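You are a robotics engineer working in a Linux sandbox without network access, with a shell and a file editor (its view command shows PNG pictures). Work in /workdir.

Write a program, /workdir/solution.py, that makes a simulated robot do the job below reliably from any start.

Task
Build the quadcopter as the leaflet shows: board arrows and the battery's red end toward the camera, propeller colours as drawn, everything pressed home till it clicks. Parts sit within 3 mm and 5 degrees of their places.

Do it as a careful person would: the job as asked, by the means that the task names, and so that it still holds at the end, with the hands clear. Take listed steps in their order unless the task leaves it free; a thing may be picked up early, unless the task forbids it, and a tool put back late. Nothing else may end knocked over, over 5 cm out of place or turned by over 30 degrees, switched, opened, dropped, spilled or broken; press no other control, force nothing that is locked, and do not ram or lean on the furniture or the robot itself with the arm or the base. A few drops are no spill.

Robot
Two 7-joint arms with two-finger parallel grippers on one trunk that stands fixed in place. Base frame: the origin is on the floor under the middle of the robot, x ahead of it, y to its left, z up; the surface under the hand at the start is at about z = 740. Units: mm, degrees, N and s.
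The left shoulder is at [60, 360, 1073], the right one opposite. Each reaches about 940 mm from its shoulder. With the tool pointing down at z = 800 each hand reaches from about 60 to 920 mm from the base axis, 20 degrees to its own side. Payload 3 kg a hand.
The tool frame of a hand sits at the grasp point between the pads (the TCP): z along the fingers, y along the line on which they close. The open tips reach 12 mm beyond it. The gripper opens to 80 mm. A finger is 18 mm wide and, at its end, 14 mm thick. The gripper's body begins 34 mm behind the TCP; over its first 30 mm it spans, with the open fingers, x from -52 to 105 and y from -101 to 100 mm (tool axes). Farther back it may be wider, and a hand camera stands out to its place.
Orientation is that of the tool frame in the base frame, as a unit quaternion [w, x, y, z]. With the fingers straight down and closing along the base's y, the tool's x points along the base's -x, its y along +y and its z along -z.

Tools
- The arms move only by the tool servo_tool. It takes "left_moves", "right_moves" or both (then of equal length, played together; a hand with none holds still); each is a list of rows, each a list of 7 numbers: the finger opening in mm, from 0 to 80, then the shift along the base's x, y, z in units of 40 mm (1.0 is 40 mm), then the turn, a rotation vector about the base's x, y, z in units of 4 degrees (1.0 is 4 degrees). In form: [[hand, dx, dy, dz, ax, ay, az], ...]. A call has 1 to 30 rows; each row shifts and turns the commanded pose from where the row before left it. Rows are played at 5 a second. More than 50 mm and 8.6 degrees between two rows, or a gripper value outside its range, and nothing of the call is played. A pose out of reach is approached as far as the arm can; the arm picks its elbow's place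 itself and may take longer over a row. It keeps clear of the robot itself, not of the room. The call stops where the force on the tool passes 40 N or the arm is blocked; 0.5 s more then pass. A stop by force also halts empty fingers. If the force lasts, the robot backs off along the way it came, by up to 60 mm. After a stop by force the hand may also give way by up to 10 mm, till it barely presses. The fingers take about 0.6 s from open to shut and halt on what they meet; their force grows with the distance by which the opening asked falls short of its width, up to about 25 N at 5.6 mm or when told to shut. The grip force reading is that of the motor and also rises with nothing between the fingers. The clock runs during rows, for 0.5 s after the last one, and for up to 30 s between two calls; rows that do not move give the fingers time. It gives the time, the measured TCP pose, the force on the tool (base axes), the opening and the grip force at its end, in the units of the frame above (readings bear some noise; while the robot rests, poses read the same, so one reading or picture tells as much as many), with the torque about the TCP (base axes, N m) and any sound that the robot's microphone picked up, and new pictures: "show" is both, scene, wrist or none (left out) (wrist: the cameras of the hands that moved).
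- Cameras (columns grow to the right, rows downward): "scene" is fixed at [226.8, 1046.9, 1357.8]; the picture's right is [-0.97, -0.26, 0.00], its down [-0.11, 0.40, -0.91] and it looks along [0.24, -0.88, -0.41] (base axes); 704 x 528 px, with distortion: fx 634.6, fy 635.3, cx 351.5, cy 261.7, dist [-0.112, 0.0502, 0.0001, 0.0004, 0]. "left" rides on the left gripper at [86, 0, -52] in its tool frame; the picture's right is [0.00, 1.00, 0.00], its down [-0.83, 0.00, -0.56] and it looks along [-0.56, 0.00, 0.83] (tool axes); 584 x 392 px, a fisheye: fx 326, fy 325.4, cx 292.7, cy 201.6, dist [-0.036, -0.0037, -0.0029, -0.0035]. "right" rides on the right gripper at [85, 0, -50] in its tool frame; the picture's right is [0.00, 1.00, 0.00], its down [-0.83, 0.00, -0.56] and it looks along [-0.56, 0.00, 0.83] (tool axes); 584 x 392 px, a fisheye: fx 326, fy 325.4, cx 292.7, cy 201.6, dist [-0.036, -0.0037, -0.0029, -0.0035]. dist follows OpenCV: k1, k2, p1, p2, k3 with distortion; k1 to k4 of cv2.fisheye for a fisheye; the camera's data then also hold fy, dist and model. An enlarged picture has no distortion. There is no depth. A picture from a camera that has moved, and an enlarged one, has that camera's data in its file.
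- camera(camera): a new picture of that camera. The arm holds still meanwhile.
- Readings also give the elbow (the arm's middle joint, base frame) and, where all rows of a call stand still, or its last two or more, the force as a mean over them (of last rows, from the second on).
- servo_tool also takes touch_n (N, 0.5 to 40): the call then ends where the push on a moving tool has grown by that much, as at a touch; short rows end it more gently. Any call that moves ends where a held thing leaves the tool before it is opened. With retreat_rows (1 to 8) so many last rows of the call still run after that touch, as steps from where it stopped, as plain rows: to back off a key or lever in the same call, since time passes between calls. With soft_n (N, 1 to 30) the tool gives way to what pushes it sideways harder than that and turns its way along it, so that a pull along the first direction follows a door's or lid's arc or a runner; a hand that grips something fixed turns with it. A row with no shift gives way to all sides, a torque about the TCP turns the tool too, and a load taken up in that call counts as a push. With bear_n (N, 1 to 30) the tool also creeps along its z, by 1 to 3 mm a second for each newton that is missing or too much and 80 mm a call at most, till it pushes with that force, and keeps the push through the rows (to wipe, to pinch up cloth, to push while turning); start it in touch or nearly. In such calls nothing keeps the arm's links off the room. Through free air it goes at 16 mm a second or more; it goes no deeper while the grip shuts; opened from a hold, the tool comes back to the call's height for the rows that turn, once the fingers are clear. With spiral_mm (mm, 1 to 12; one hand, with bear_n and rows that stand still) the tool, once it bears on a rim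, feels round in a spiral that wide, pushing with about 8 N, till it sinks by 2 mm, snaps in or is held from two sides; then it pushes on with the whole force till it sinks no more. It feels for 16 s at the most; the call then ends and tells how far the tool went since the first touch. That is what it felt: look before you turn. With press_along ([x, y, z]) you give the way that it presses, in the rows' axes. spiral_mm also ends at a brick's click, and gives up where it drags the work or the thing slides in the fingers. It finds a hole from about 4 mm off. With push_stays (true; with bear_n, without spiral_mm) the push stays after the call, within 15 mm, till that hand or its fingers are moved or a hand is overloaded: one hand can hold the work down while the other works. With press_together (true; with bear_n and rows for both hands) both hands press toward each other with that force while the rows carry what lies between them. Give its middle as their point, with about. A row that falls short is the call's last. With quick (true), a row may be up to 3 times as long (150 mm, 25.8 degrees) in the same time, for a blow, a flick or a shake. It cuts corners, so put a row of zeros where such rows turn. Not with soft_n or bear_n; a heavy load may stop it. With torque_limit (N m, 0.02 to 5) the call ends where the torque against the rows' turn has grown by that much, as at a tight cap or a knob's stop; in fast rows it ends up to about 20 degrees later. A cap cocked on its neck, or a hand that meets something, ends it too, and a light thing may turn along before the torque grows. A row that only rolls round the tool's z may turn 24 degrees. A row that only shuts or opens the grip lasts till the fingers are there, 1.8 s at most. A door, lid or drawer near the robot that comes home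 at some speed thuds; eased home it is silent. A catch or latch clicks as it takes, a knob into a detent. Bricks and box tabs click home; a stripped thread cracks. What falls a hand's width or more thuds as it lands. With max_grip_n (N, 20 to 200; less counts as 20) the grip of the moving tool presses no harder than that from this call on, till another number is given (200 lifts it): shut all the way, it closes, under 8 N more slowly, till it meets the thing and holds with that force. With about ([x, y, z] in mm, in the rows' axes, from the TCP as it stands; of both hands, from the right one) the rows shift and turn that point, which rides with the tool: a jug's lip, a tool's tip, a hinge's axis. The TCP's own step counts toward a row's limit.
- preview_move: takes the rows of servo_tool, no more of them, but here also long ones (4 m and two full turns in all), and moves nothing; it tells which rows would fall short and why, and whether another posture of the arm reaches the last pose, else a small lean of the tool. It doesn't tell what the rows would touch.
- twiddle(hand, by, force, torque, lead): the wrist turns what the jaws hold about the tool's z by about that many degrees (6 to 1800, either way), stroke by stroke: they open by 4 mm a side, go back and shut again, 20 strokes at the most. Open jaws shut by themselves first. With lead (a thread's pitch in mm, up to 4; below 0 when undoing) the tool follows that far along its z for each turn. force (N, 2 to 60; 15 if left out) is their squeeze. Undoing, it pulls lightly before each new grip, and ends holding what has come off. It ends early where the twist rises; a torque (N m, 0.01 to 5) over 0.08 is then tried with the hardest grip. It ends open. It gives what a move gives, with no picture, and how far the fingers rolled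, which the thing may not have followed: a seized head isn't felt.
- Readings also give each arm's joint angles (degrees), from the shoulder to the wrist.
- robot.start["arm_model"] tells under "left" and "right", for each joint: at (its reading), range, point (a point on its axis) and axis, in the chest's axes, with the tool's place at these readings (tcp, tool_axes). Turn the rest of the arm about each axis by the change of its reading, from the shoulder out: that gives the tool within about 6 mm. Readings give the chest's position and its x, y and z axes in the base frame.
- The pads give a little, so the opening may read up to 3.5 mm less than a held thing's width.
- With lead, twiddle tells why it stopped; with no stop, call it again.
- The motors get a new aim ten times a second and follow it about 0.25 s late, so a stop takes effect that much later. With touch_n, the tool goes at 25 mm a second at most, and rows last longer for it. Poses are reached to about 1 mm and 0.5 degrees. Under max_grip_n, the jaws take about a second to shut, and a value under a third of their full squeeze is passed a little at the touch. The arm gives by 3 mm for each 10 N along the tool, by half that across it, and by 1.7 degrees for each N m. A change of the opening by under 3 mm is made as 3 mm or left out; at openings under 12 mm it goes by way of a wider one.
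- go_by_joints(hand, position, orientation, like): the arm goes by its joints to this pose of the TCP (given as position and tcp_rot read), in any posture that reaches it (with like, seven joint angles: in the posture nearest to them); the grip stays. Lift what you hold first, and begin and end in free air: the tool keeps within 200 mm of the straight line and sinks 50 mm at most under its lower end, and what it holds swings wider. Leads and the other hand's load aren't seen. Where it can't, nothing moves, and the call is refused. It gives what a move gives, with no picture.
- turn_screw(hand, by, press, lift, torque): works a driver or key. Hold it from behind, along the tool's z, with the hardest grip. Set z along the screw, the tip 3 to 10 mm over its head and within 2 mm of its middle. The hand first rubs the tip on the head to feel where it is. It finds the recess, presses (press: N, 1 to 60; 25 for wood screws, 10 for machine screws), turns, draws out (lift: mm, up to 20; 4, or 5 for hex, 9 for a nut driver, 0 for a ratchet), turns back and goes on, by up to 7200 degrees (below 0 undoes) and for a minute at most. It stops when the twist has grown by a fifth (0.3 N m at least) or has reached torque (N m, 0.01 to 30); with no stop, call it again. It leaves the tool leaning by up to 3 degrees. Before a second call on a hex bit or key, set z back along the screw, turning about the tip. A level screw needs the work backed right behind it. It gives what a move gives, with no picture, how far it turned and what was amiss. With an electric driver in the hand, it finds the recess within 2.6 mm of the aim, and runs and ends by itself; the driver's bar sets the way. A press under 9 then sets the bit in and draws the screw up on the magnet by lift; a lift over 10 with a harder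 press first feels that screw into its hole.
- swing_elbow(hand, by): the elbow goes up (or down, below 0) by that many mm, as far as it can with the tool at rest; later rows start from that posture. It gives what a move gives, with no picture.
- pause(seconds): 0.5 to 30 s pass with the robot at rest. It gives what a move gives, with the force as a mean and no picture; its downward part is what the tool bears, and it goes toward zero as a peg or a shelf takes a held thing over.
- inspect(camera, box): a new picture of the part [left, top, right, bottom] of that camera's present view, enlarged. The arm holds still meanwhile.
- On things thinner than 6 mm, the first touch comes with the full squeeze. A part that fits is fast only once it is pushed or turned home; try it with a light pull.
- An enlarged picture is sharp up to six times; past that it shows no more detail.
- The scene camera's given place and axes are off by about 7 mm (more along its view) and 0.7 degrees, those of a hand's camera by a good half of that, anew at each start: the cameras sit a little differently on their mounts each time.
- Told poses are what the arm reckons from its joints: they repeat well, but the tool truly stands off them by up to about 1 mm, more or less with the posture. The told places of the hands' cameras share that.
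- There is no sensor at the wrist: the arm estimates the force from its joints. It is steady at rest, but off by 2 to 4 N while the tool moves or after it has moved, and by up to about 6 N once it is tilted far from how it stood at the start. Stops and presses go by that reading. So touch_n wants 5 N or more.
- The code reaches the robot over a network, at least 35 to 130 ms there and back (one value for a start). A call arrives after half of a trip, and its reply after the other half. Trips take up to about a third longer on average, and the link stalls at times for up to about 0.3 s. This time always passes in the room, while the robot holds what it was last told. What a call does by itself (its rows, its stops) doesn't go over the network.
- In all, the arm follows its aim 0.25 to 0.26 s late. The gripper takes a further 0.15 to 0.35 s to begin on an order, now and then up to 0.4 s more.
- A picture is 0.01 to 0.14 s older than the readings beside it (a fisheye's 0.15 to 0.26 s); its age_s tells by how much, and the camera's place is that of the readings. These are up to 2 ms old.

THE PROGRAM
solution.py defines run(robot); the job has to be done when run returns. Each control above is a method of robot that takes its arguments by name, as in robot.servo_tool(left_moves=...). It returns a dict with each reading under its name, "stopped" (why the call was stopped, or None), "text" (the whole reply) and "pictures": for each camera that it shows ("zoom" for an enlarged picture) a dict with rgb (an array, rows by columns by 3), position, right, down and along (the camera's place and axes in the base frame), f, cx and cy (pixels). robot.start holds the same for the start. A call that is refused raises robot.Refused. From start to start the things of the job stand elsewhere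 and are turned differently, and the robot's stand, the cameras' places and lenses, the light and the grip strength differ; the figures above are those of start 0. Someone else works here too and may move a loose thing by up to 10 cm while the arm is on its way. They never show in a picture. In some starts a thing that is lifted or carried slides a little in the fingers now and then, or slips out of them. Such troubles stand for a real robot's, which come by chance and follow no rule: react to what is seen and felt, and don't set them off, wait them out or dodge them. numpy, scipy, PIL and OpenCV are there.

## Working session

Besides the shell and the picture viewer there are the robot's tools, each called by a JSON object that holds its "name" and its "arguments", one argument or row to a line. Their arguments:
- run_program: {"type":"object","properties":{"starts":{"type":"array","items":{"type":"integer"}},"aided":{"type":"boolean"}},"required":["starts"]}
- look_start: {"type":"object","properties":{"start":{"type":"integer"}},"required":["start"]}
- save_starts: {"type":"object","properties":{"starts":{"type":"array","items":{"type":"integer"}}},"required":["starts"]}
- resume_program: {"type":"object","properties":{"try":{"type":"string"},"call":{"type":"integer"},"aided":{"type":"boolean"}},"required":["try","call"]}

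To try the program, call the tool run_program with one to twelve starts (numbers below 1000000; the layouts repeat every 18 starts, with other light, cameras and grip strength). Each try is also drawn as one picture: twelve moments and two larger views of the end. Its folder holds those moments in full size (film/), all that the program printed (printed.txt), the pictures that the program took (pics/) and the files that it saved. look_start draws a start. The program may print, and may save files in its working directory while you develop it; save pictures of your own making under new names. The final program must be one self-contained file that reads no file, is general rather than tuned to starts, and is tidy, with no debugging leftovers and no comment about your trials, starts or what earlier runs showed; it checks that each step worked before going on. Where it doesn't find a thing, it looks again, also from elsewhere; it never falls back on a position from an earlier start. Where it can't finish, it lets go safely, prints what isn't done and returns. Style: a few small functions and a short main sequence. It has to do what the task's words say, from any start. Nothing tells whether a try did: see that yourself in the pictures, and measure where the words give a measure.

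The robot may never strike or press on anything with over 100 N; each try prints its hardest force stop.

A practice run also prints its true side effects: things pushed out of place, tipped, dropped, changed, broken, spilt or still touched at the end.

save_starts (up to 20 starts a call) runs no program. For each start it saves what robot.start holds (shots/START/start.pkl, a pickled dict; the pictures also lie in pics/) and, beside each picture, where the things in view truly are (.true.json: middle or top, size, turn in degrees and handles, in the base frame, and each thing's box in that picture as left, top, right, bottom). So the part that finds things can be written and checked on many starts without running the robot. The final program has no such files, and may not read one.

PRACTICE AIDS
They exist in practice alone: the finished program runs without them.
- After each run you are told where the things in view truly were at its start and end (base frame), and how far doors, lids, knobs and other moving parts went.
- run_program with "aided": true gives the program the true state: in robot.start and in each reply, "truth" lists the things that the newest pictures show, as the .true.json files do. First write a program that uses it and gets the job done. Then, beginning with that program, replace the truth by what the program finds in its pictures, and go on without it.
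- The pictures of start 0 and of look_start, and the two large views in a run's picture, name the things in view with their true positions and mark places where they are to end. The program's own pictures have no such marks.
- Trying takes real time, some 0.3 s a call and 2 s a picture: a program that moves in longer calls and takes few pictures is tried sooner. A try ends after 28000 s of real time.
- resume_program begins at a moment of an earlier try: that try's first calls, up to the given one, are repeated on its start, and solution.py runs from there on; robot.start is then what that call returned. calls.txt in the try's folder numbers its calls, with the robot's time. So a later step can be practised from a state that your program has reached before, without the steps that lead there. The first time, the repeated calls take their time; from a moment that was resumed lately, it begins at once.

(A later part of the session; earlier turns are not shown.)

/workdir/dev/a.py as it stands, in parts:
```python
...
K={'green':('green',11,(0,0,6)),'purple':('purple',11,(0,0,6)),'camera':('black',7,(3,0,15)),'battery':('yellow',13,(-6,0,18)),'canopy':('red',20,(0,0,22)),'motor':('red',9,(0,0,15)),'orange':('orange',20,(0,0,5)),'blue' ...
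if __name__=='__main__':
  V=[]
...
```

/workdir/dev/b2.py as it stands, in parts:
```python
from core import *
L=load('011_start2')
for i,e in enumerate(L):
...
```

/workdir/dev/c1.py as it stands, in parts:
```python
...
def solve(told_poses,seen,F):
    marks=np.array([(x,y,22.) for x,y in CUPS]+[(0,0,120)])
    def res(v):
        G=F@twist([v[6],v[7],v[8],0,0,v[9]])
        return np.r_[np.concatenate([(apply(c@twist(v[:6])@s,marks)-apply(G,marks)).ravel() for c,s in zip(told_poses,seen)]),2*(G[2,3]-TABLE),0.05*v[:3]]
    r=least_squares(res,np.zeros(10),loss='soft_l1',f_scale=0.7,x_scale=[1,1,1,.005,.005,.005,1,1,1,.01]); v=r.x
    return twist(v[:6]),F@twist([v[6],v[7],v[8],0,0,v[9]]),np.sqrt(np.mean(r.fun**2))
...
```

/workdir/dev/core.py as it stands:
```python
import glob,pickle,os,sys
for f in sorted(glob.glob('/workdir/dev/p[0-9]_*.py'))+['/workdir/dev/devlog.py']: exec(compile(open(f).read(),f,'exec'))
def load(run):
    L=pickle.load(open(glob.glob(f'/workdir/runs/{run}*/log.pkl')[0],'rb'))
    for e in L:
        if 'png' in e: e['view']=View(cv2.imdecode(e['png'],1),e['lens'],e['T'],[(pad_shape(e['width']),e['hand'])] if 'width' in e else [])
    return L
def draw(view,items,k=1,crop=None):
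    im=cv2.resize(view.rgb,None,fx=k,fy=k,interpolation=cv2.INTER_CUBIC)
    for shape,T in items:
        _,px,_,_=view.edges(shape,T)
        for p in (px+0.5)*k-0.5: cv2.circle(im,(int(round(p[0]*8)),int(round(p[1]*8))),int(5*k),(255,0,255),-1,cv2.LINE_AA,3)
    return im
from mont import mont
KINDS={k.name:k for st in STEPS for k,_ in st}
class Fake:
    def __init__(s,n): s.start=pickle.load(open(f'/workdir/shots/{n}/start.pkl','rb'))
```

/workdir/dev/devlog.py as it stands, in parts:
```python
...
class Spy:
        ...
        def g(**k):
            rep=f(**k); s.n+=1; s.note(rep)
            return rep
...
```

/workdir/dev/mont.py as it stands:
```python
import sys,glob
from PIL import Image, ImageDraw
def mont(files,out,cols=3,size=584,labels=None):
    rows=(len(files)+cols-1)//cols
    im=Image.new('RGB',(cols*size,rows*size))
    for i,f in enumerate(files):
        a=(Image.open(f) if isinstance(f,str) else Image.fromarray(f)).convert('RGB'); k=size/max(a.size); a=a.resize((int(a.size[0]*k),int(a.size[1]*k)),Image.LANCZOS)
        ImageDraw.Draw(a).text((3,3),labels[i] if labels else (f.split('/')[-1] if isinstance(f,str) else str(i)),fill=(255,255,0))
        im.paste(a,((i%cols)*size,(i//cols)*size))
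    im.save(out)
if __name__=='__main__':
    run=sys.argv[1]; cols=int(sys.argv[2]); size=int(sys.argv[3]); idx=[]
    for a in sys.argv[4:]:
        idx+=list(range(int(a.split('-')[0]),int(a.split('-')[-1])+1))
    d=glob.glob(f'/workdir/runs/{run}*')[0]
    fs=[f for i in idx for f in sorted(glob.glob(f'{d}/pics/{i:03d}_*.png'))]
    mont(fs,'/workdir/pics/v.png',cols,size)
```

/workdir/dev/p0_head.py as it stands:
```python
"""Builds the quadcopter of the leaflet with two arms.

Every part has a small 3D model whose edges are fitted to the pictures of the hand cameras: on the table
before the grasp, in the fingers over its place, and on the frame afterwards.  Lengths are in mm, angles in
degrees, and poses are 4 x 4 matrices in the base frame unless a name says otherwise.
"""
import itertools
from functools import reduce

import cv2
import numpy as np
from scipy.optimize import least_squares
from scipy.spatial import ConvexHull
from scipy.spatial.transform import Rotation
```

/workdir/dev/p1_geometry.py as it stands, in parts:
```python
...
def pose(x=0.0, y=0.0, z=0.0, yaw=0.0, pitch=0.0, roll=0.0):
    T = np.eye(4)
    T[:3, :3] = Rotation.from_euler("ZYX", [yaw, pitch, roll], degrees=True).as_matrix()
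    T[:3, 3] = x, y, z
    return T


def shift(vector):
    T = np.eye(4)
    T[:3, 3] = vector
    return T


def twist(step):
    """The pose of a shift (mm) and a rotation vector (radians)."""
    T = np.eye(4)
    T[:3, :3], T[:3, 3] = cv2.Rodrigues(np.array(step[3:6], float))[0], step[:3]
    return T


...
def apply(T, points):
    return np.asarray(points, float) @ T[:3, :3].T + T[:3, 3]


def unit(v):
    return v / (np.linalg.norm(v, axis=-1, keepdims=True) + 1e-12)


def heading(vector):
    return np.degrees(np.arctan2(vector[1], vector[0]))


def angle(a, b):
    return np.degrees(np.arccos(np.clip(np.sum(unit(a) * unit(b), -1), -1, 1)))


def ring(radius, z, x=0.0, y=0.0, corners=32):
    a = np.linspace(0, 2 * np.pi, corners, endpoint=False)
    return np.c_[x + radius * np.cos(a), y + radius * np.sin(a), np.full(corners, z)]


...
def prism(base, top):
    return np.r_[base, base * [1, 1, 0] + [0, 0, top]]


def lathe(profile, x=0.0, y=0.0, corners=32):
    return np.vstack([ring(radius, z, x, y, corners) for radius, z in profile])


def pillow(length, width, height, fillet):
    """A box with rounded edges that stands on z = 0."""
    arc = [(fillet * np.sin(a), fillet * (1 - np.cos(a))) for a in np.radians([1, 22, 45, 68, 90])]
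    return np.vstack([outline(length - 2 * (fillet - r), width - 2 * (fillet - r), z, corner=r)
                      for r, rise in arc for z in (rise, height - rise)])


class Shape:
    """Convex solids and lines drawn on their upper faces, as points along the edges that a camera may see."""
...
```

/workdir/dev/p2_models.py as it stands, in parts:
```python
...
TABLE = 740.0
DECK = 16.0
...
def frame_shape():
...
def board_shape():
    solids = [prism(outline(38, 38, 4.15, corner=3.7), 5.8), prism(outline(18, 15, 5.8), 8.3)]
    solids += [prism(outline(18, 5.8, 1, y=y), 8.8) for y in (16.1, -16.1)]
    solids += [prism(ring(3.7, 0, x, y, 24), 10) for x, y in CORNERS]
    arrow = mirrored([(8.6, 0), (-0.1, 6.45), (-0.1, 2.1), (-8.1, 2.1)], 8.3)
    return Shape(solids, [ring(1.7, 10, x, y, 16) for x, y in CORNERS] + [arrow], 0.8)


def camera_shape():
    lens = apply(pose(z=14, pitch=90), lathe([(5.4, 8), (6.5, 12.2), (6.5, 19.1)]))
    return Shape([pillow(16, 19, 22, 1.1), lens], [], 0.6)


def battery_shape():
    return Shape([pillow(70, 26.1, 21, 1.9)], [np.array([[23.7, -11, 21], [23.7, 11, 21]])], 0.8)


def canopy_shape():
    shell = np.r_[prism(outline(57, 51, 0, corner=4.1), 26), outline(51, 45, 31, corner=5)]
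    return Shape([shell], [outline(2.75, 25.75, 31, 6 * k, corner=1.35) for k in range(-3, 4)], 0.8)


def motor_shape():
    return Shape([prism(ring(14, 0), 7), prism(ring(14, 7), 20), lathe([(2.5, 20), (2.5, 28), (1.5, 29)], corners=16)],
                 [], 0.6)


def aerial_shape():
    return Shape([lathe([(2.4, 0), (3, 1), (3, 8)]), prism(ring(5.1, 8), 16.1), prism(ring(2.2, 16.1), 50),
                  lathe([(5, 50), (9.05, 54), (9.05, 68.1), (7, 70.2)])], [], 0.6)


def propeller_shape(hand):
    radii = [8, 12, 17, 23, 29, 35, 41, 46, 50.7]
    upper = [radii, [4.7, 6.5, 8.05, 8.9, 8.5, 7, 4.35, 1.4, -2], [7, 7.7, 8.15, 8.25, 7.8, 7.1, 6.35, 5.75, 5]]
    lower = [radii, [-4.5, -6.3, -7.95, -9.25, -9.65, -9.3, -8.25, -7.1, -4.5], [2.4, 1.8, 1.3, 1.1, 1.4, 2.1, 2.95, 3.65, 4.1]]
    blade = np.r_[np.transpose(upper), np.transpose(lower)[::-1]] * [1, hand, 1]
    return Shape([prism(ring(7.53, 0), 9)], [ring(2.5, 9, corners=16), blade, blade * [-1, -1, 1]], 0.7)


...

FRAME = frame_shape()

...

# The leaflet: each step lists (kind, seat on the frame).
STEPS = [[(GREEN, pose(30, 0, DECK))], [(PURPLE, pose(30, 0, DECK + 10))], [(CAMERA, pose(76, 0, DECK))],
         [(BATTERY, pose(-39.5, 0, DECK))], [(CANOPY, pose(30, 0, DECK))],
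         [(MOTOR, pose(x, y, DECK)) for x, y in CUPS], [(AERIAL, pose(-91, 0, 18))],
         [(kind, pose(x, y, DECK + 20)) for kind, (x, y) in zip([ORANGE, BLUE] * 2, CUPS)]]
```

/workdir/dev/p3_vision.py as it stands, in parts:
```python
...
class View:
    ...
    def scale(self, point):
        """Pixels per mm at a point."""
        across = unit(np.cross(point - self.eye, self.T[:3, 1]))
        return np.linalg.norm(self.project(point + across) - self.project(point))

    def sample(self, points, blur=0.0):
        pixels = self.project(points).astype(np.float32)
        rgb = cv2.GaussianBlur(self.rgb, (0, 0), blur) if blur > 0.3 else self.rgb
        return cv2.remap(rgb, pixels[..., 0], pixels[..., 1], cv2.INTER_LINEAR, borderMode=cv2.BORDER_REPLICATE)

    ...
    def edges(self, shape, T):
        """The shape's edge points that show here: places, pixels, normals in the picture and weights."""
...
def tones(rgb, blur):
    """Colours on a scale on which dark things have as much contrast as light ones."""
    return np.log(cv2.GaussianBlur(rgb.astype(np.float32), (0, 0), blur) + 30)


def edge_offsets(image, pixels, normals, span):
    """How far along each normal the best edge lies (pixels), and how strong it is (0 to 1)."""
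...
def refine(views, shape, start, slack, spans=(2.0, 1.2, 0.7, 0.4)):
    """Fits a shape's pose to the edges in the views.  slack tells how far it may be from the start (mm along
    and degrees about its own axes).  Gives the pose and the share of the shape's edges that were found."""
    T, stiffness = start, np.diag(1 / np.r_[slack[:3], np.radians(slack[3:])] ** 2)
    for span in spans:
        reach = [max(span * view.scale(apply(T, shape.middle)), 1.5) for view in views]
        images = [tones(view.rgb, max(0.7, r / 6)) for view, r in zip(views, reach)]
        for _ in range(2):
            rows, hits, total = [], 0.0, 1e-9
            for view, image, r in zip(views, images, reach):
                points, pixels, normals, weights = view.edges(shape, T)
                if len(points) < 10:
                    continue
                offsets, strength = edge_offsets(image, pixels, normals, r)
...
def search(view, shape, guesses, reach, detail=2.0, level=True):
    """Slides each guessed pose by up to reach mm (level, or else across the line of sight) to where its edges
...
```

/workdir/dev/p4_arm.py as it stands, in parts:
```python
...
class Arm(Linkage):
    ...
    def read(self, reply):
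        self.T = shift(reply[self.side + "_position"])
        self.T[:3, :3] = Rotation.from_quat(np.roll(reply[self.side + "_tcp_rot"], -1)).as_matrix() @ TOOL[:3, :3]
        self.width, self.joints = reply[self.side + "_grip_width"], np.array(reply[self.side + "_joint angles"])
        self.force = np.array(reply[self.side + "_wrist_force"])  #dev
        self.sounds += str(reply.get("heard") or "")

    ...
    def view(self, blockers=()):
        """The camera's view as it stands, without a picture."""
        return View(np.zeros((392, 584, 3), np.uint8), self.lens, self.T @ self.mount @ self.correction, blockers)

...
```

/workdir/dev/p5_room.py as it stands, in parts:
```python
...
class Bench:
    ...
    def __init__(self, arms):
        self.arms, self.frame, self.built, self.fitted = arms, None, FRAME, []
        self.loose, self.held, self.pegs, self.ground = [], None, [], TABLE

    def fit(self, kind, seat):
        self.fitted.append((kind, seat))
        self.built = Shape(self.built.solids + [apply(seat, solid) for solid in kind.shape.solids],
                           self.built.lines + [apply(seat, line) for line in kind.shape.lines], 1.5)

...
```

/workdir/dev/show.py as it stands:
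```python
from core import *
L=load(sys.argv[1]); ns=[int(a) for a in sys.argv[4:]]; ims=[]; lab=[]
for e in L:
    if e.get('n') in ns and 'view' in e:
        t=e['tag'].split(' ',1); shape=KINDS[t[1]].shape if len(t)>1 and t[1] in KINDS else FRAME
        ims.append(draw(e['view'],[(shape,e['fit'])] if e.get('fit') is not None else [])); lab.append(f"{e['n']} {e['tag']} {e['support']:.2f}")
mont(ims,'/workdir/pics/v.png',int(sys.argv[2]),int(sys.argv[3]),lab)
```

View /workdir/pics/v.png

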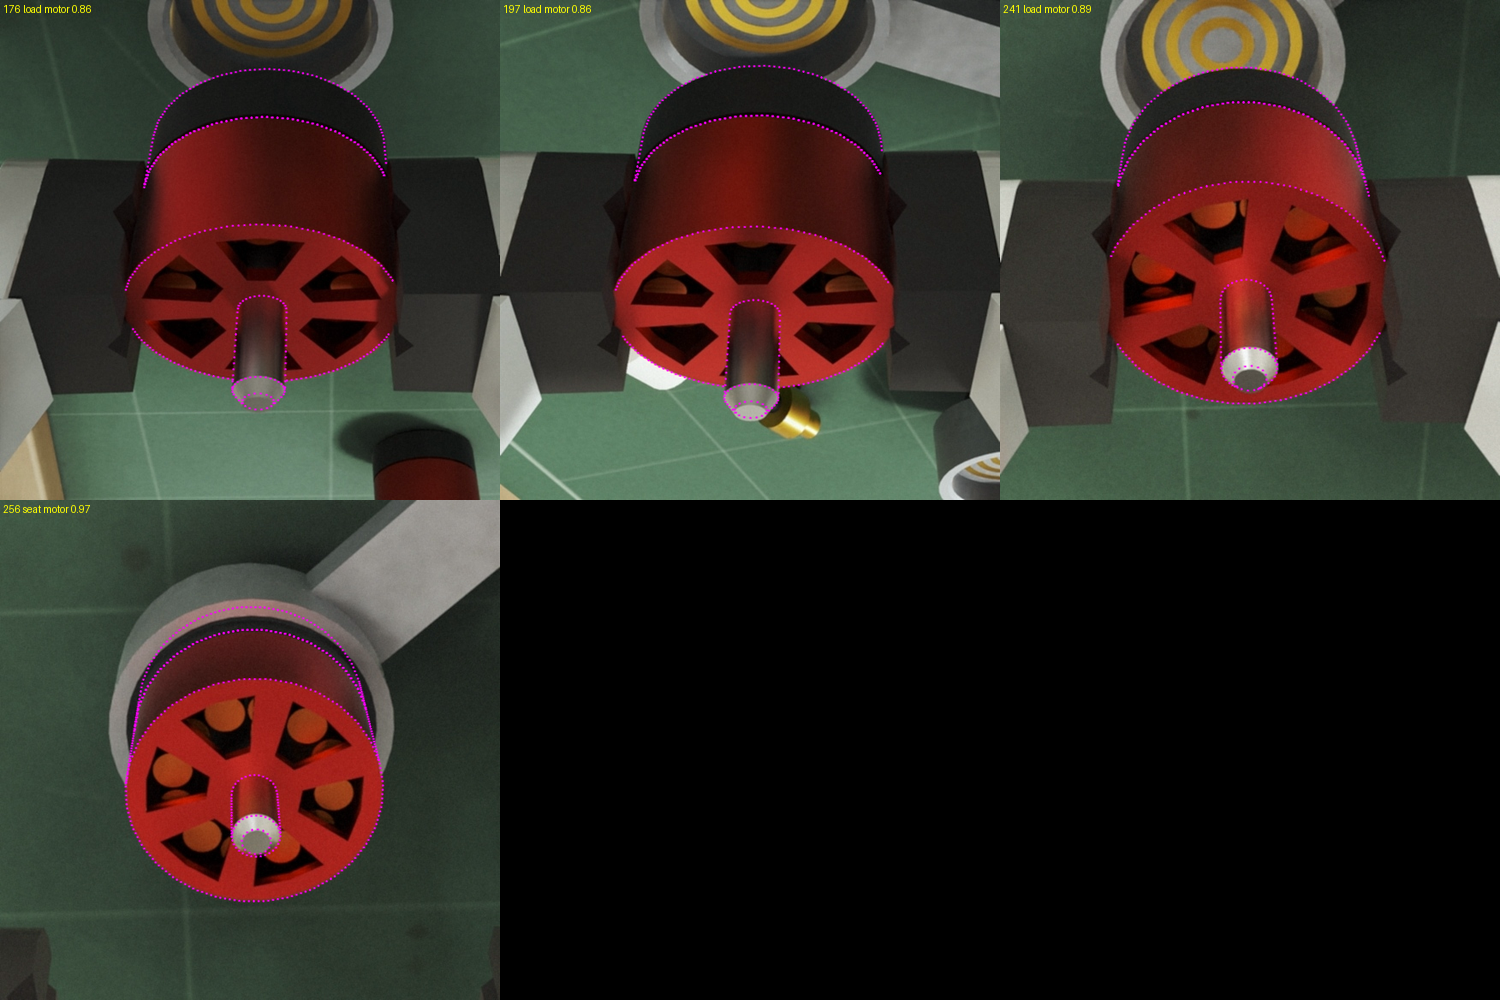

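```bash
cd /workdir/dev && cat > b3.py <<'E'
from core import *
from scipy.spatial import cKDTree
def collect(name,runs):
    out=[]
    for r in runs:
        try: L=load(r)
        except Exception as e: continue
        out+=[e for e in L if e.get('tag')=='piece '+name and e.get('support',0)>0.7 and 'view' in e]
    return out
def fitparams(make,p0,E,z=None,free=(0,1,5),prior=0.5):
    p=np.array(p0,float); Ts=[]
    for e in E:
        T=e['fit'].copy()
        if z is not None:
            mid=apply(T,make(p).middle); ray=unit(mid-e['view'].eye); T=pose(*(T[:3,3]+ray*(z-T[2,3])/ray[2]),heading(T[:3,0]))
        Ts.append(T)
    for it,span in enumerate((0.6,0.4,0.3)):
        sh=make(p); M=[]
        for e,T in zip(E,Ts):
            v=e['view']; sc=v.scale(T[:3,3]); r=span*sc; pts,px,n,w=v.edges(sh,T); o,s=edge_offsets(tones(v.rgb,0.9),px,n,r)
            ok=s>0.3; M.append(((px+o[:,None]*n)[ok],n[ok],np.sqrt(w*s)[ok]/sc))
        cache={}
        def res(x):
            key=tuple(x[:len(p)])
            if key not in cache: cache[key]=make(x[:len(p)])
            sh=cache[key]; R=[]
            for i,(e,T,(q,n,w)) in enumerate(zip(E,Ts,M)):
                st=np.zeros(6); st[list(free)]=x[len(p)+len(free)*i:][:len(free)]; st[3:]/=30
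                _,px,nn,_=e['view'].edges(sh,T@twist(st)); d=lambda n:np.c_[n[:,0]**2-n[:,1]**2,2*n[:,0]*n[:,1]]*12
                j=cKDTree(np.c_[px,d(nn)]).query(np.c_[q,d(n)])[1]; R.append(np.sum((q-px[j])*nn[j],1)*np.sign(np.sum(nn[j]*n,1))*w)
            return np.r_[np.concatenate(R),(x[:len(p)]-p0)*0.05/prior,x[len(p):]*0.01]
        x=np.r_[p,np.zeros(len(free)*len(E))]
        for k in range(2):
            r0=res(x); J=np.stack([(res(x+0.03*e)-r0)/0.03 for e in np.eye(len(x))],1); J[np.abs(J).max(1)>3]=0; W=1/(1+(r0/0.08)**2); W[-len(x):]=1
            x=x-np.linalg.solve(J.T@(J*W[:,None])+1e-6*np.eye(len(x)),J.T@(W*r0))
        for i in range(len(E)):
            st=np.zeros(6); st[list(free)]=x[len(p)+len(free)*i:][:len(free)]; st[3:]/=30; Ts[i]=Ts[i]@twist(st)
        p=x[:len(p)]; print(p,'mad',np.median(np.abs(res(x))).round(3))
    return p,Ts
if __name__=='__main__':
    runs=['007','008','009','010','011_start2']
    E=collect('motor',runs); print(len(E))
    def mot(p): return Shape([prism(ring(p[0],0),p[1]),prism(ring(p[2],p[1]),p[3]),lathe([(p[4],20),(p[4],p[5]),(p[6],p[7])],corners=16)],[],0.6)
    fitparams(mot,[14,7,14,20,2.5,28,1.5,29],E,740,(0,1))
    E=collect('camera',runs); print(len(E))
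    def cam(p): return Shape([pillow(p[0],p[1],p[2],p[3]),apply(pose(z=p[4],pitch=90),lathe([(p[5],8),(p[6],p[7]),(p[6],p[8])]))],[],0.6)
    fitparams(cam,[16,19,22,1.1,14,5.4,6.5,12.2,19.1],E,740)
    for n in KINDS:
        E=collect(n,runs); print(n,[round(refine([e['view']],KINDS[n].shape,e['fit'],[5,5,5,.01,.01,3],(.7,.4,.3))[0][2,3],1) for e in E])
E
time python3 b3.py | sed 's/  */ /g;s/np.float64//g'
```

```text
8
[14. 7.03 13.9 19.84 2.47 27.62 1.51 28.95] mad 0.046
[14.01 7.05 13.88 19.83 2.47 27.52 1.5 28.96] mad 0.034
[14. 7.07 13.88 19.83 2.47 27.51 1.5 28.97] mad 0.033
2
[15.55 18.82 22.41 1.2 13.89 5.4 6.49 12.2 19.32] mad 0.029
[15.51 18.84 22.26 1.13 13.63 5.4 6.51 12.2 19.51] mad 0.026
[15.52 18.84 22.26 1.15 13.6 5.4 6.51 12.2 19.54] mad 0.013
green board [(740.1), (739.8), (740.3)]
purple board [(740.1), (739.7)]
camera [(739.5), (739.2)]
battery [(739.8), (740.0)]
canopy [(740.7), (739.9)]
motor [(739.2), (739.1), (738.9), (739.9), (738.4), (738.5), (739.1), (738.4)]
aerial []
orange propeller [(764.7)]
blue propeller [(764.4)]
real	0m14.297s
user	0m14.419s
sys	0m0.462s
```

```bash
cd /workdir/dev && mkdir -p old/v2 && cp p[0-9]_*.py old/v2/ && python3 - <<'E'
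s=open('p2_models.py').read()
s=s.replace("""    return Shape([prism(ring(14, 0), 7), prism(ring(14, 7), 20), lathe([(2.5, 20), (2.5, 28), (1.5, 29)], corners=16)],
                 [], 0.6)""","""    shaft = lathe([(2.5, 19.8), (2.5, 27.5), (1.5, 29)], corners=16)
    return Shape([prism(ring(14, 0), 7.05), prism(ring(13.88, 7.05), 19.83), shaft], [], 0.6)""")
s=s.replace("""    lens = apply(pose(z=14, pitch=90), lathe([(5.4, 8), (6.5, 12.2), (6.5, 19.1)]))
    return Shape([pillow(16, 19, 22, 1.1), lens], [], 0.6)""","""    lens = apply(pose(z=13.8, pitch=90), lathe([(5.4, 7.8), (6.5, 12.2), (6.5, 19.3)]))
    return Shape([pillow(15.7, 18.85, 22.1, 1.15), lens], [], 0.6)""")
i=s.index("FRAME = frame_shape()")
s=s[:i]+'''@dataclass(eq=False)
class Kind:
    """A kind of part: how it is told, held and put in."""
    name: str
    shape: Shape
    colour: str
    patch: tuple                            # middle and size of what has that colour
    holds: list = ()                        # point, line of closing, width, least height of the finger tips
    spare: list = ()                        # more holds, good only for moving it on the table
    entry: float = 0                        # how far over its seat it first meets something
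    top: float = 0                          # where it is pressed home
    turns: tuple = (0,)                     # the yaws that look alike
    rests: tuple = (pose(), pose(z=12))     # how it may lie on the table or a peg board, the usual way first
    light: tuple = ()                       # points that are lighter than those opposite


def across(yaws, width, tip, x=0):
    return [((x, 0, 0), pose(yaw=yaw)[:3, 1], width, tip) for yaw in yaws]


ROUND = range(0, 360, 20)
FRAME = Kind("frame", frame_shape(), "white", (0, 0, DECK, 30), rests=(pose(), pose(z=-10), pose(z=10)))
GREEN, PURPLE = (Kind(colour + " board", board_shape(), colour, (0, 0, 6, 11), across([0], 38, tip), across([90], 38, 1.2),
                      entry, 8.8, light=((1.3, 3.4, 8.3), (1.3, -3.4, 8.3)))
                 for colour, tip, entry in (("green", 3.4, 25), ("purple", 1.5, 15)))
CAMERA = Kind("camera", camera_shape(), "black", (3, 0, 15, 7), across([0], 19, 6.8), across([90], 27, 3, 5.5), 5, 22)
BATTERY = Kind("battery", battery_shape(), "yellow", (-6, 0, 18, 13), across([0], 26, 7.8), across([90], 70, 3), 6, 21,
               light=((-30, 8, 21), (-30, -8, 21)))
CANOPY = Kind("canopy", canopy_shape(), "red", (0, 0, 22, 20), across([0], 51, 7.8), across([90], 57, 5), 25, 31, (0, 180))
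MOTOR = Kind("motor", motor_shape(), "red", (0, 0, 15, 9), across(range(0, 180, 20), 28, 7.8), [], 6, 20, ROUND)
AERIAL = Kind("aerial", aerial_shape(), "white", (0, 0, 61, 6), [((0, 0, 61), (0, 1, 0), 18, 1.5)],
              [((0, 0, 35), (0, 0, 1), 70, 1), ((0, 0, 40), (0, 1, 0), 4.4, 1)], 8, 70, ROUND,
              (pose(z=4.4, pitch=85.3), pose(z=16, pitch=96), pose(z=2.5, pitch=71), pose(z=16.4, pitch=85.3)))
ORANGE, BLUE = (Kind(colour + " propeller", propeller_shape(hand), colour, (0, 0, 5, 20), across([0, -9, 9], 15, 1.4), [],
                     9, 9, (0, 180), (pose(z=24), pose(), pose(z=12))) for colour, hand in (("orange", 1), ("blue", -1)))
KINDS = [BATTERY, CANOPY, MOTOR, GREEN, PURPLE, ORANGE, BLUE, AERIAL, CAMERA]

'''+s[s.index("# The leaflet: each step"):]
open('p2_models.py','w').write(s)
s=open('p0_head.py').read().replace("from functools","from dataclasses import dataclass\nfrom functools"); open('p0_head.py','w').write(s)

s=open('p3_vision.py').read()
s=s.replace('''slack tells how far it may be from the start (mm along
    and degrees about its own axes).  Gives the pose and the share of the shape's edges that were found."""
    T, stiffness = start, np.diag(1 / np.r_[slack[:3], np.radians(slack[3:])] ** 2)
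''','''slack tells how far it may be from the start (mm along
    and degrees about the base's axes).  Gives the pose and the share of the shape's edges that were found."""
    scaled = np.kron(np.eye(2), start[:3, :3]) / np.r_[slack[:3], np.radians(slack[3:])][:, None]
    T, stiffness = start, scaled.T @ scaled
''')
s=s.rstrip()+'''


def slack_of(kind):
    """How loosely a part's resting pose is known: it lies level, except for the aerial."""
    return [3, 3, 1, 2, 2, 3] if kind is AERIAL else [3, 3, 0.4, 0.2, 0.2, 3]


def turned(T, shape, yaws):
    """The pose turned about the upright through the shape's middle."""
    middle = apply(T, shape.middle)
    return [pose(*middle, yaw) @ shift(-middle) @ T for yaw in yaws]


def locate(view, shape, guesses, reach, slack, level=True, detail=2.0):
    """The best fit from any of the guesses: (pose, support)."""
    matches = search(view, shape, guesses, reach, detail, level)[:2]
    return max([(guesses[0], 0.0)] + [refine([view], shape, T, slack) for _, T in matches], key=lambda fit: fit[1])


def facing_right(view, kind, T):
    """From 1 where the arrow or the coloured end shows as this pose has it, to -1 where it is the other way round."""
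    if not kind.light:
        return 0.0
    light, dark = view.sample(apply(T, [kind.light, np.multiply(kind.light, [-1, -1, 1])]))[..., 1].mean(1) + 10
    return np.tanh(2 * np.log(light / dark))


def identify(view, kind, spot, reach, like=None, shape=None):
    """The likeliest (pose, support) of a part whose coloured patch shows near a spot, turned any way or
    roughly like a given pose."""
    shape, best = shape or kind.shape, (None, 0.0)
    for rank, rest in enumerate(kind.rests):
        patch = apply(rest, kind.patch[:3])
        place = view.eye + (spot - view.eye) * (TABLE + patch[2] - view.eye[2]) / (spot - view.eye)[2]
        yaws = np.arange(0, (*kind.turns, 360)[1] if kind is not AERIAL else 360, 7.5)
        if like is not None:
            turn = like[:2, :3] @ rest[:2, :3].T
            yaws = heading([turn[0, 0] + turn[1, 1], turn[1, 0] - turn[0, 1]]) + np.arange(-15, 16, 5)
        matches = search(view, shape, [pose(*place, yaw) @ shift(-patch) @ rest for yaw in yaws[:1 if kind is MOTOR else None]],
                         reach, np.clip(36 / shape.radius, 0.4, 2))
        for _ in range(4):
            if matches and matches[0][0] > 0.1:
                start = matches[0][1]
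                T, support = refine([view], shape, start, slack_of(kind), np.geomspace(1.5 + shape.radius / 40, 0.45, 4))
                best = max(best, (T, support + 0.1 * min(facing_right(view, kind, T) - 0.3, 0) - 0.02 * rank), key=lambda fit: fit[1])
                matches = [match for match in matches if angle(match[1][:3, 1], start[:3, 1]) > 40 and match[0] > 0.6 * matches[0][0]]
        if best[1] > 0.74:
            break
    return best


# ---------------------------------------------------------------- colours

CORNER, EXTENT = np.array([150, -900]), (1100, 1700)      # the stretch of the room that is mapped
CELLS = np.dstack([*(np.mgrid[:EXTENT[0]:2, :EXTENT[1]:2] + CORNER[:, None, None] + 0.5),
                   np.full(np.divide(EXTENT, 2).astype(int), TABLE + 12)])
ANY, MAT = (-99, 999), (60, 79, 65)
# The ranges of hue, saturation and brightness against the surroundings.
COLOURS = dict(red=[(-15, 15), (0.3, 1), ANY], orange=[(15, 42), (0.6, 1), ANY], yellow=[(42, 70), (0.35, 1), ANY],
               green=[(85, 128), (0.38, 1), ANY], blue=[(188, 216), (0.45, 1), ANY], purple=[(240, 310), (0.12, 1), ANY],
               black=[ANY, (0, 0.2), (0, 0.72)], white=[ANY, (0, 0.22), (1.25, 99)], mat=[(100, 170), (0.12, 0.4), ANY],
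               wood=[(18, 48), (0.32, 0.68), ANY], slate=[(190, 218), (0.2, 0.5), ANY], navy=[(218, 250), (0.45, 1), ANY])


class Chart:
    """A picture laid flat on the table in cells of 2 mm, its colours set right by the green of the mat."""

    def __init__(self, view):
        coarse = CELLS[::5, ::5]
        hidden = view.hidden(coarse.reshape(-1, 3)).reshape(coarse.shape[:2]).astype(np.uint8)
        self.shown = cv2.resize(cv2.dilate(hidden, np.ones((3, 3))), CELLS.shape[1::-1]) == 0
        self.steep = angle(view.eye - CELLS, np.array([0, 0, 1.0])) < 50
        rgb = view.sample(CELLS, 0.6).astype(np.float32)
        mat = rgb[self.shown & (np.hypot(CELLS[..., 0] - 600, CELLS[..., 1]) < 330)]
        mat = np.vstack([mat[(mat[:, 1] > 1.05 * mat[:, 0]) & (mat[:, 1] > 1.02 * mat[:, 2])], MAT])
        hue, saturation, self.value = cv2.split(cv2.cvtColor(rgb * np.float32(MAT / np.median(mat, 0)), cv2.COLOR_RGB2HSV))
        surroundings = cv2.medianBlur(np.clip(self.value, 1, 255).astype(np.uint8), 91)
        self.features = (hue + 40) % 360 - 40, saturation, self.value / surroundings

    def mask(self, colour):
        return self.shown & np.all([(f >= low) & (f <= high) for f, (low, high) in zip(self.features, COLOURS[colour])], 0)

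    def spots(self, kind):
        """Where patches of this kind's colour and size lie on or near the mat, the clearest first."""
        mask, size = np.float32(self.mask(kind.colour)), kind.patch[3]
        heat = cv2.GaussianBlur(mask, (0, 0), size / 2) - 1.5 * cv2.GaussianBlur(mask, (0, 0), size * 1.1)
        heat *= self.steep & (cv2.blur(np.float32(self.mask("mat")), (131, 131)) > 0.06)
        peaks = (heat >= cv2.dilate(heat, np.ones((2 * size + 1,) * 2))) & (heat > max(0.025, 0.4 * heat.max()))
        return CELLS[peaks][np.argsort(-heat[peaks])]


def read_ground(charts):
    """From all charts: the bare mat, the heights of peg boards, leaflets and whatever else stands round the
    parts, and where a wall is."""
    def agreed(masks, gaps, size):
        """Cells in a stretch of this size that every chart which shows them has marked."""
        votes = [cv2.morphologyEx(np.uint8(mask | ~chart.shown), cv2.MORPH_CLOSE, np.ones((gaps, gaps)))
                 for mask, chart in zip(masks, charts)]
        marked = np.all(votes, 0) & np.any([chart.shown for chart in charts], 0)
        return cv2.morphologyEx(np.uint8(marked), cv2.MORPH_OPEN, np.ones((size, size))) > 0

    mat = cv2.morphologyEx(np.uint8(np.any([chart.mask("mat") for chart in charts], 0)), cv2.MORPH_OPEN, np.ones((9, 9)))
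    outer = max(cv2.findContours(mat, cv2.RETR_EXTERNAL, cv2.CHAIN_APPROX_SIMPLE)[0], key=cv2.contourArea)
    inner = cv2.erode(cv2.fillConvexPoly(np.zeros_like(mat), cv2.convexHull(outer), 1), np.ones((7, 7))) > 0
    boards = agreed([chart.mask("wood") for chart in charts], 13, 15) & inner
    upright = agreed([chart.mask("navy") for chart in charts], 15, 35)
    paper = agreed([(chart.value > 55) & ~(chart.mask("mat") | chart.mask("wood") | chart.mask("slate")) for chart in charts], 11, 55)
    paper &= CELLS[..., 0] > 520
    wall = paper[190:220].all(0)
    heights = np.minimum(2.75 * np.cumsum(paper, 0) + 12 * (paper | boards) + 320 * (upright | wall), 320)
    return mat > 0, TABLE + cv2.resize(np.float32(heights), EXTENT[::-1], interpolation=cv2.INTER_NEAREST), CELLS[0, wall, 1]
'''
open('p3_vision.py','w').write(s)
s=open('core.py').read().replace("KINDS={k.name:k for st in STEPS for k,_ in st}","BYNAME={k.name:k for k in KINDS+[FRAME]}"); open('core.py','w').write(s)
s=open('show.py').read().replace("KINDS","BYNAME").replace("else FRAME","else FRAME.shape"); open('show.py','w').write(s)
s=open('p5_room.py').read().replace("None, FRAME, []","None, FRAME.shape, []"); open('p5_room.py','w').write(s)
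E
cat > a.py <<'E'
from core import *
import time
ims=[]
for r in ('011_start2','011_start16'):
    L=load(r); S=[e for e in L if e['tag']=='survey']; t=time.time()
    C=[Chart(e['view']) for e in S]; print(time.time()-t); mat,g,wall=read_ground(C); print(time.time()-t,wall.min() if len(wall) else None,wall.max() if len(wall) else None)
    base=S[2]['view'].sample(CELLS); h=g[::2,::2]-TABLE
    im=base.copy(); im[h>0]=im[h>0]*0.5+np.c_[np.clip(60+h[h>0],0,127),0*h[h>0],127*(h[h>0]<13)]; 
    ims.append(np.hstack([im,np.dstack([mat*np.uint8(200)]*3)])[::-1,::-1])
cv2.imwrite('/workdir/pics/v.png',np.vstack(ims)[...,::-1])
E
python3 a.py
```

```text
0.8793823719024658
0.9325389862060547 -899.5 -601.5
0.7513692378997803
0.810328483581543 -899.5 -543.5
```

View /workdir/pics/v.png

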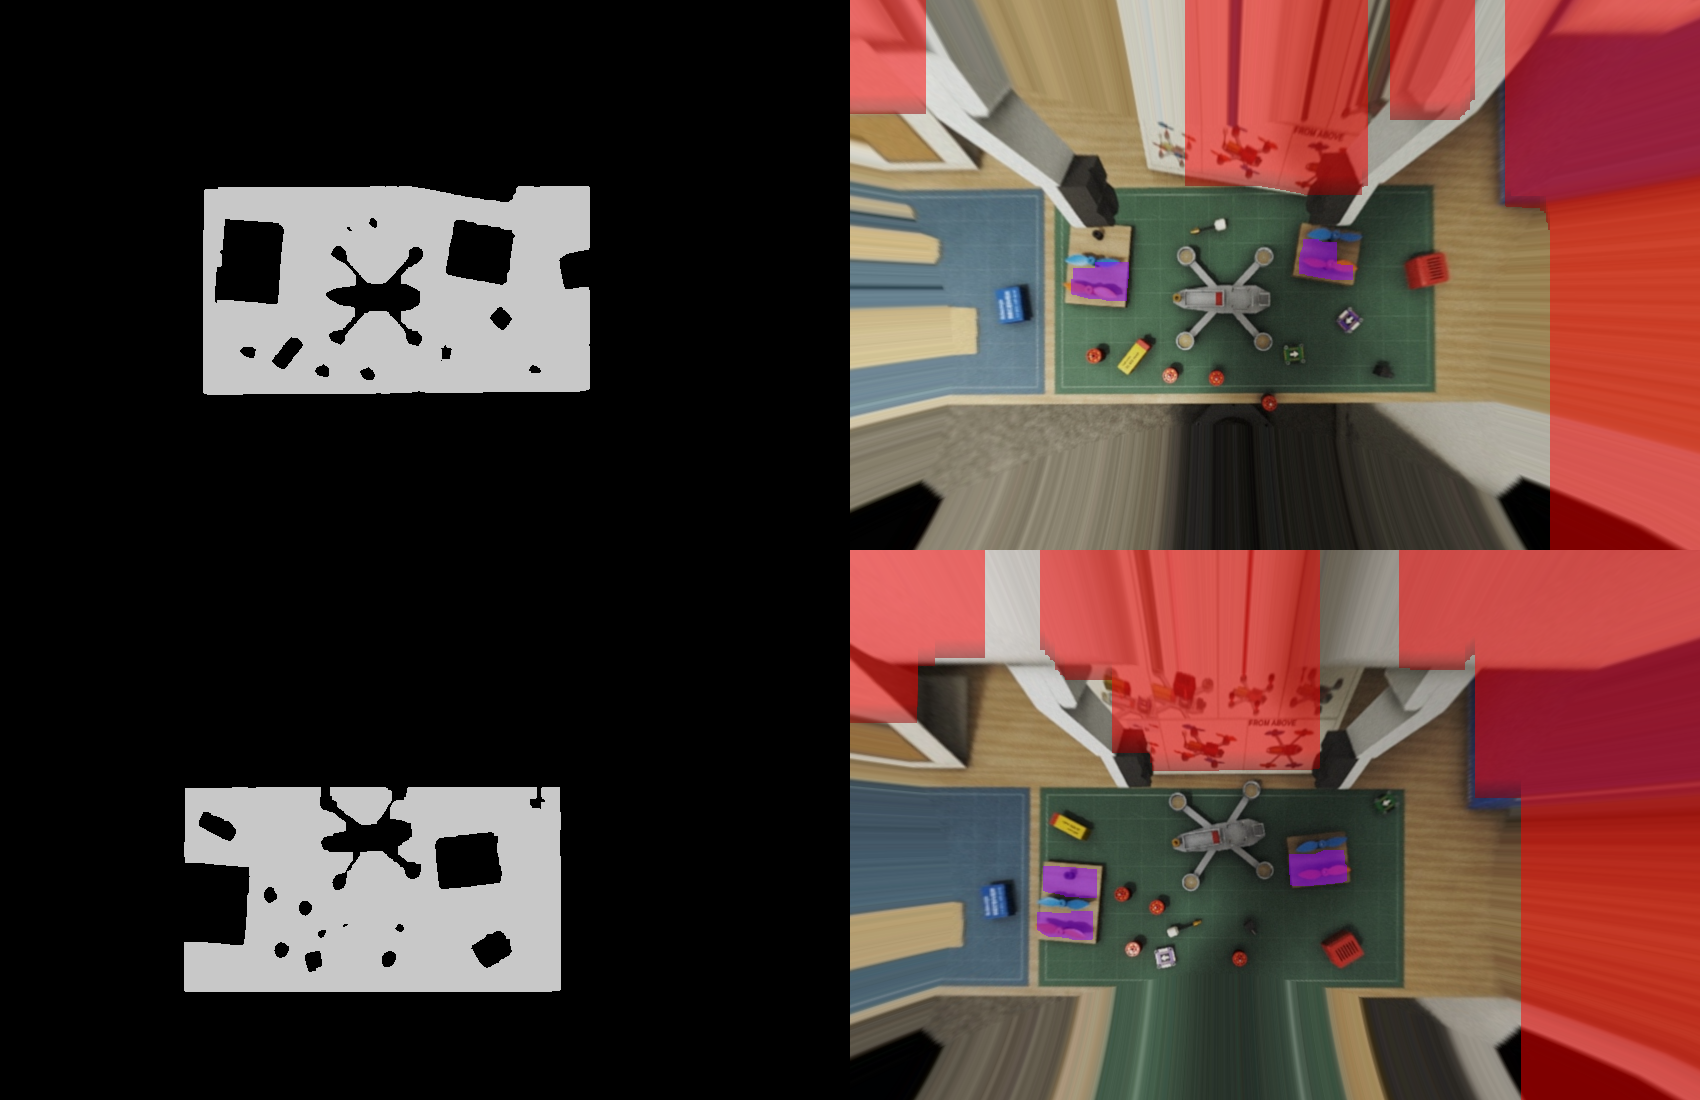

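```bash
cd /workdir/dev && cat > a.py <<'E'
from core import *
for r,pp,ww in (('011_start2',((900,980),(-150,200)),((450,800),(-560,-420))),('011_start16',((840,920),(-110,250)),((400,700),(-470,-340)))):
    L=load(r); S=[e for e in L if e['tag']=='survey']
    for e in S[1:3]+S[5:7]:
        c=Chart(e['view']); o=[]
        for (x,y) in (pp,ww):
            m=c.shown&(CELLS[...,0]>x[0])&(CELLS[...,0]<x[1])&(CELLS[...,1]>y[0])&(CELLS[...,1]<y[1])
            if m.sum()>50: o.append(f'H {np.percentile(c.features[0][m],[5,50,95]).round()} S {np.percentile(c.features[1][m],[5,50,80,95])} V {np.percentile(c.value[m],[5,50]).round()}')
        print(' | '.join(o))
E
python3 a.py
```

```text
H [23. 45. 51.] S [0.15 0.21 0.26 0.41] V [ 85. 164.]
H [ 0. 18. 38.] S [0.03 0.09 0.18 0.51] V [ 92. 175.] | H [34. 35. 36.] S [0.37 0.42 0.44 0.46] V [144. 153.]
H [17. 33. 42.] S [0.04 0.08 0.23 0.4 ] V [119. 195.] | H [36. 37. 39.] S [0.37 0.43 0.45 0.48] V [143. 155.]
H [14. 56. 70.] S [0.08 0.1  0.19 0.53] V [ 86. 236.] | H [31. 33. 37.] S [0.46 0.49 0.5  0.51] V [136. 154.]
H [24. 42. 62.] S [0.03 0.1  0.17 0.35] V [ 68. 190.]
H [11. 39. 55.] S [0.05 0.1  0.17 0.47] V [ 66. 212.] | H [32. 35. 37.] S [0.44 0.47 0.49 0.51] V [150. 170.]
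H [15. 43. 56.] S [0.05 0.09 0.17 0.53] V [ 99. 219.] | H [35. 37. 38.] S [0.42 0.46 0.47 0.49] V [156. 169.]
H [15. 40. 47.] S [0.09 0.11 0.18 0.48] V [ 85. 216.] | H [32. 36. 37.] S [0.45 0.49 0.5  0.52] V [147. 164.]
```

```bash
cd /workdir/dev && python3 - <<'E'
s=open('p3_vision.py').read()
i=s.index("def read_ground")
s=s[:i]+'''def stretches(mask, size):
    """The parts of a mask that have room for a square of this size (mm)."""
    return cv2.morphologyEx(np.uint8(mask), cv2.MORPH_OPEN, np.ones((size // 4 * 2 + 1,) * 2)) > 0


def read_ground(charts):
    """From all charts: the bare mat, the heights of the peg boards and of what stands round the mat (leaflets
    lean back, all else is upright), and the y values taken up by a wall."""
    mat = stretches(np.any([chart.mask("mat") for chart in charts], 0), 16)
    rim = max(cv2.findContours(np.uint8(mat), cv2.RETR_EXTERNAL, cv2.CHAIN_APPROX_SIMPLE)[0], key=cv2.contourArea)
    inner = cv2.fillConvexPoly(np.zeros(mat.shape, np.uint8), cv2.convexHull(rim), 1) > 0
    table = [stretches(cv2.medianBlur(np.uint8(chart.mask("mat") | chart.mask("wood") | chart.mask("slate")), 7), 44)
             for chart in charts]
    covered = np.any([chart.shown for chart in charts], 0) & ~np.any(table, 0) & ~mat
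    upright = stretches(covered & np.all([chart.mask("navy") | ~chart.shown for chart in charts], 0), 50)
    leaning = stretches(covered, 110) & (CELLS[..., 0] > 520)
    leaning = covered & (cv2.dilate(np.uint8(leaning), np.ones((21, 21))) > 0)
    wall = leaning[190:220].all(0)
    heights = 2.75 * np.cumsum(leaning, 0) + 12 * (leaning | stretches(inner & ~mat, 76)) + 320 * (upright | wall)
    heights = cv2.resize(np.float32(np.minimum(heights, 320)), EXTENT[::-1], interpolation=cv2.INTER_NEAREST)
    return mat, TABLE + heights, CELLS[0, wall, 1]
'''
s=s.replace("wood=[(18, 48), (0.32, 0.68), ANY]","wood=[(24, 46), (0.33, 0.68), ANY]")
open('p3_vision.py','w').write(s)
E
cat > a.py <<'E'
from core import *
import time
ims=[]
for r in sys.argv[1:]:
    L=load(r); S=[e for e in L if e['tag']=='survey'][:9]
    C=[Chart(e['view']) for e in S]; mat,g,wall=read_ground(C); print(wall.min() if len(wall) else None,wall.max() if len(wall) else None)
    h=g[::2,::2]-TABLE; im=np.zeros(CELLS.shape,np.uint8); best=np.full(h.shape,1e9)
    for e,c in zip(S,C):
        d=np.linalg.norm(CELLS-e['view'].eye,axis=2); m=c.shown&(d<best); im[m]=e['view'].sample(CELLS)[m]; best[m]=d[m]
    im[h>0]=im[h>0]*0.55+np.c_[np.clip(40+h[h>0],0,110),0*h[h>0],110*(h[h>0]<13)]; 
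    ims.append(im[::-1,::-1][90:510])
ims+=[0*ims[0]]*(len(ims)%2)
cv2.imwrite('/workdir/pics/v.png',np.vstack([np.hstack(ims[i:i+2]) for i in range(0,len(ims),2)])[...,::-1])
E
cp a.py gmap.py; python3 gmap.py 011_start2 011_start16
```

```text
-899.5 -601.5
-899.5 -543.5
```

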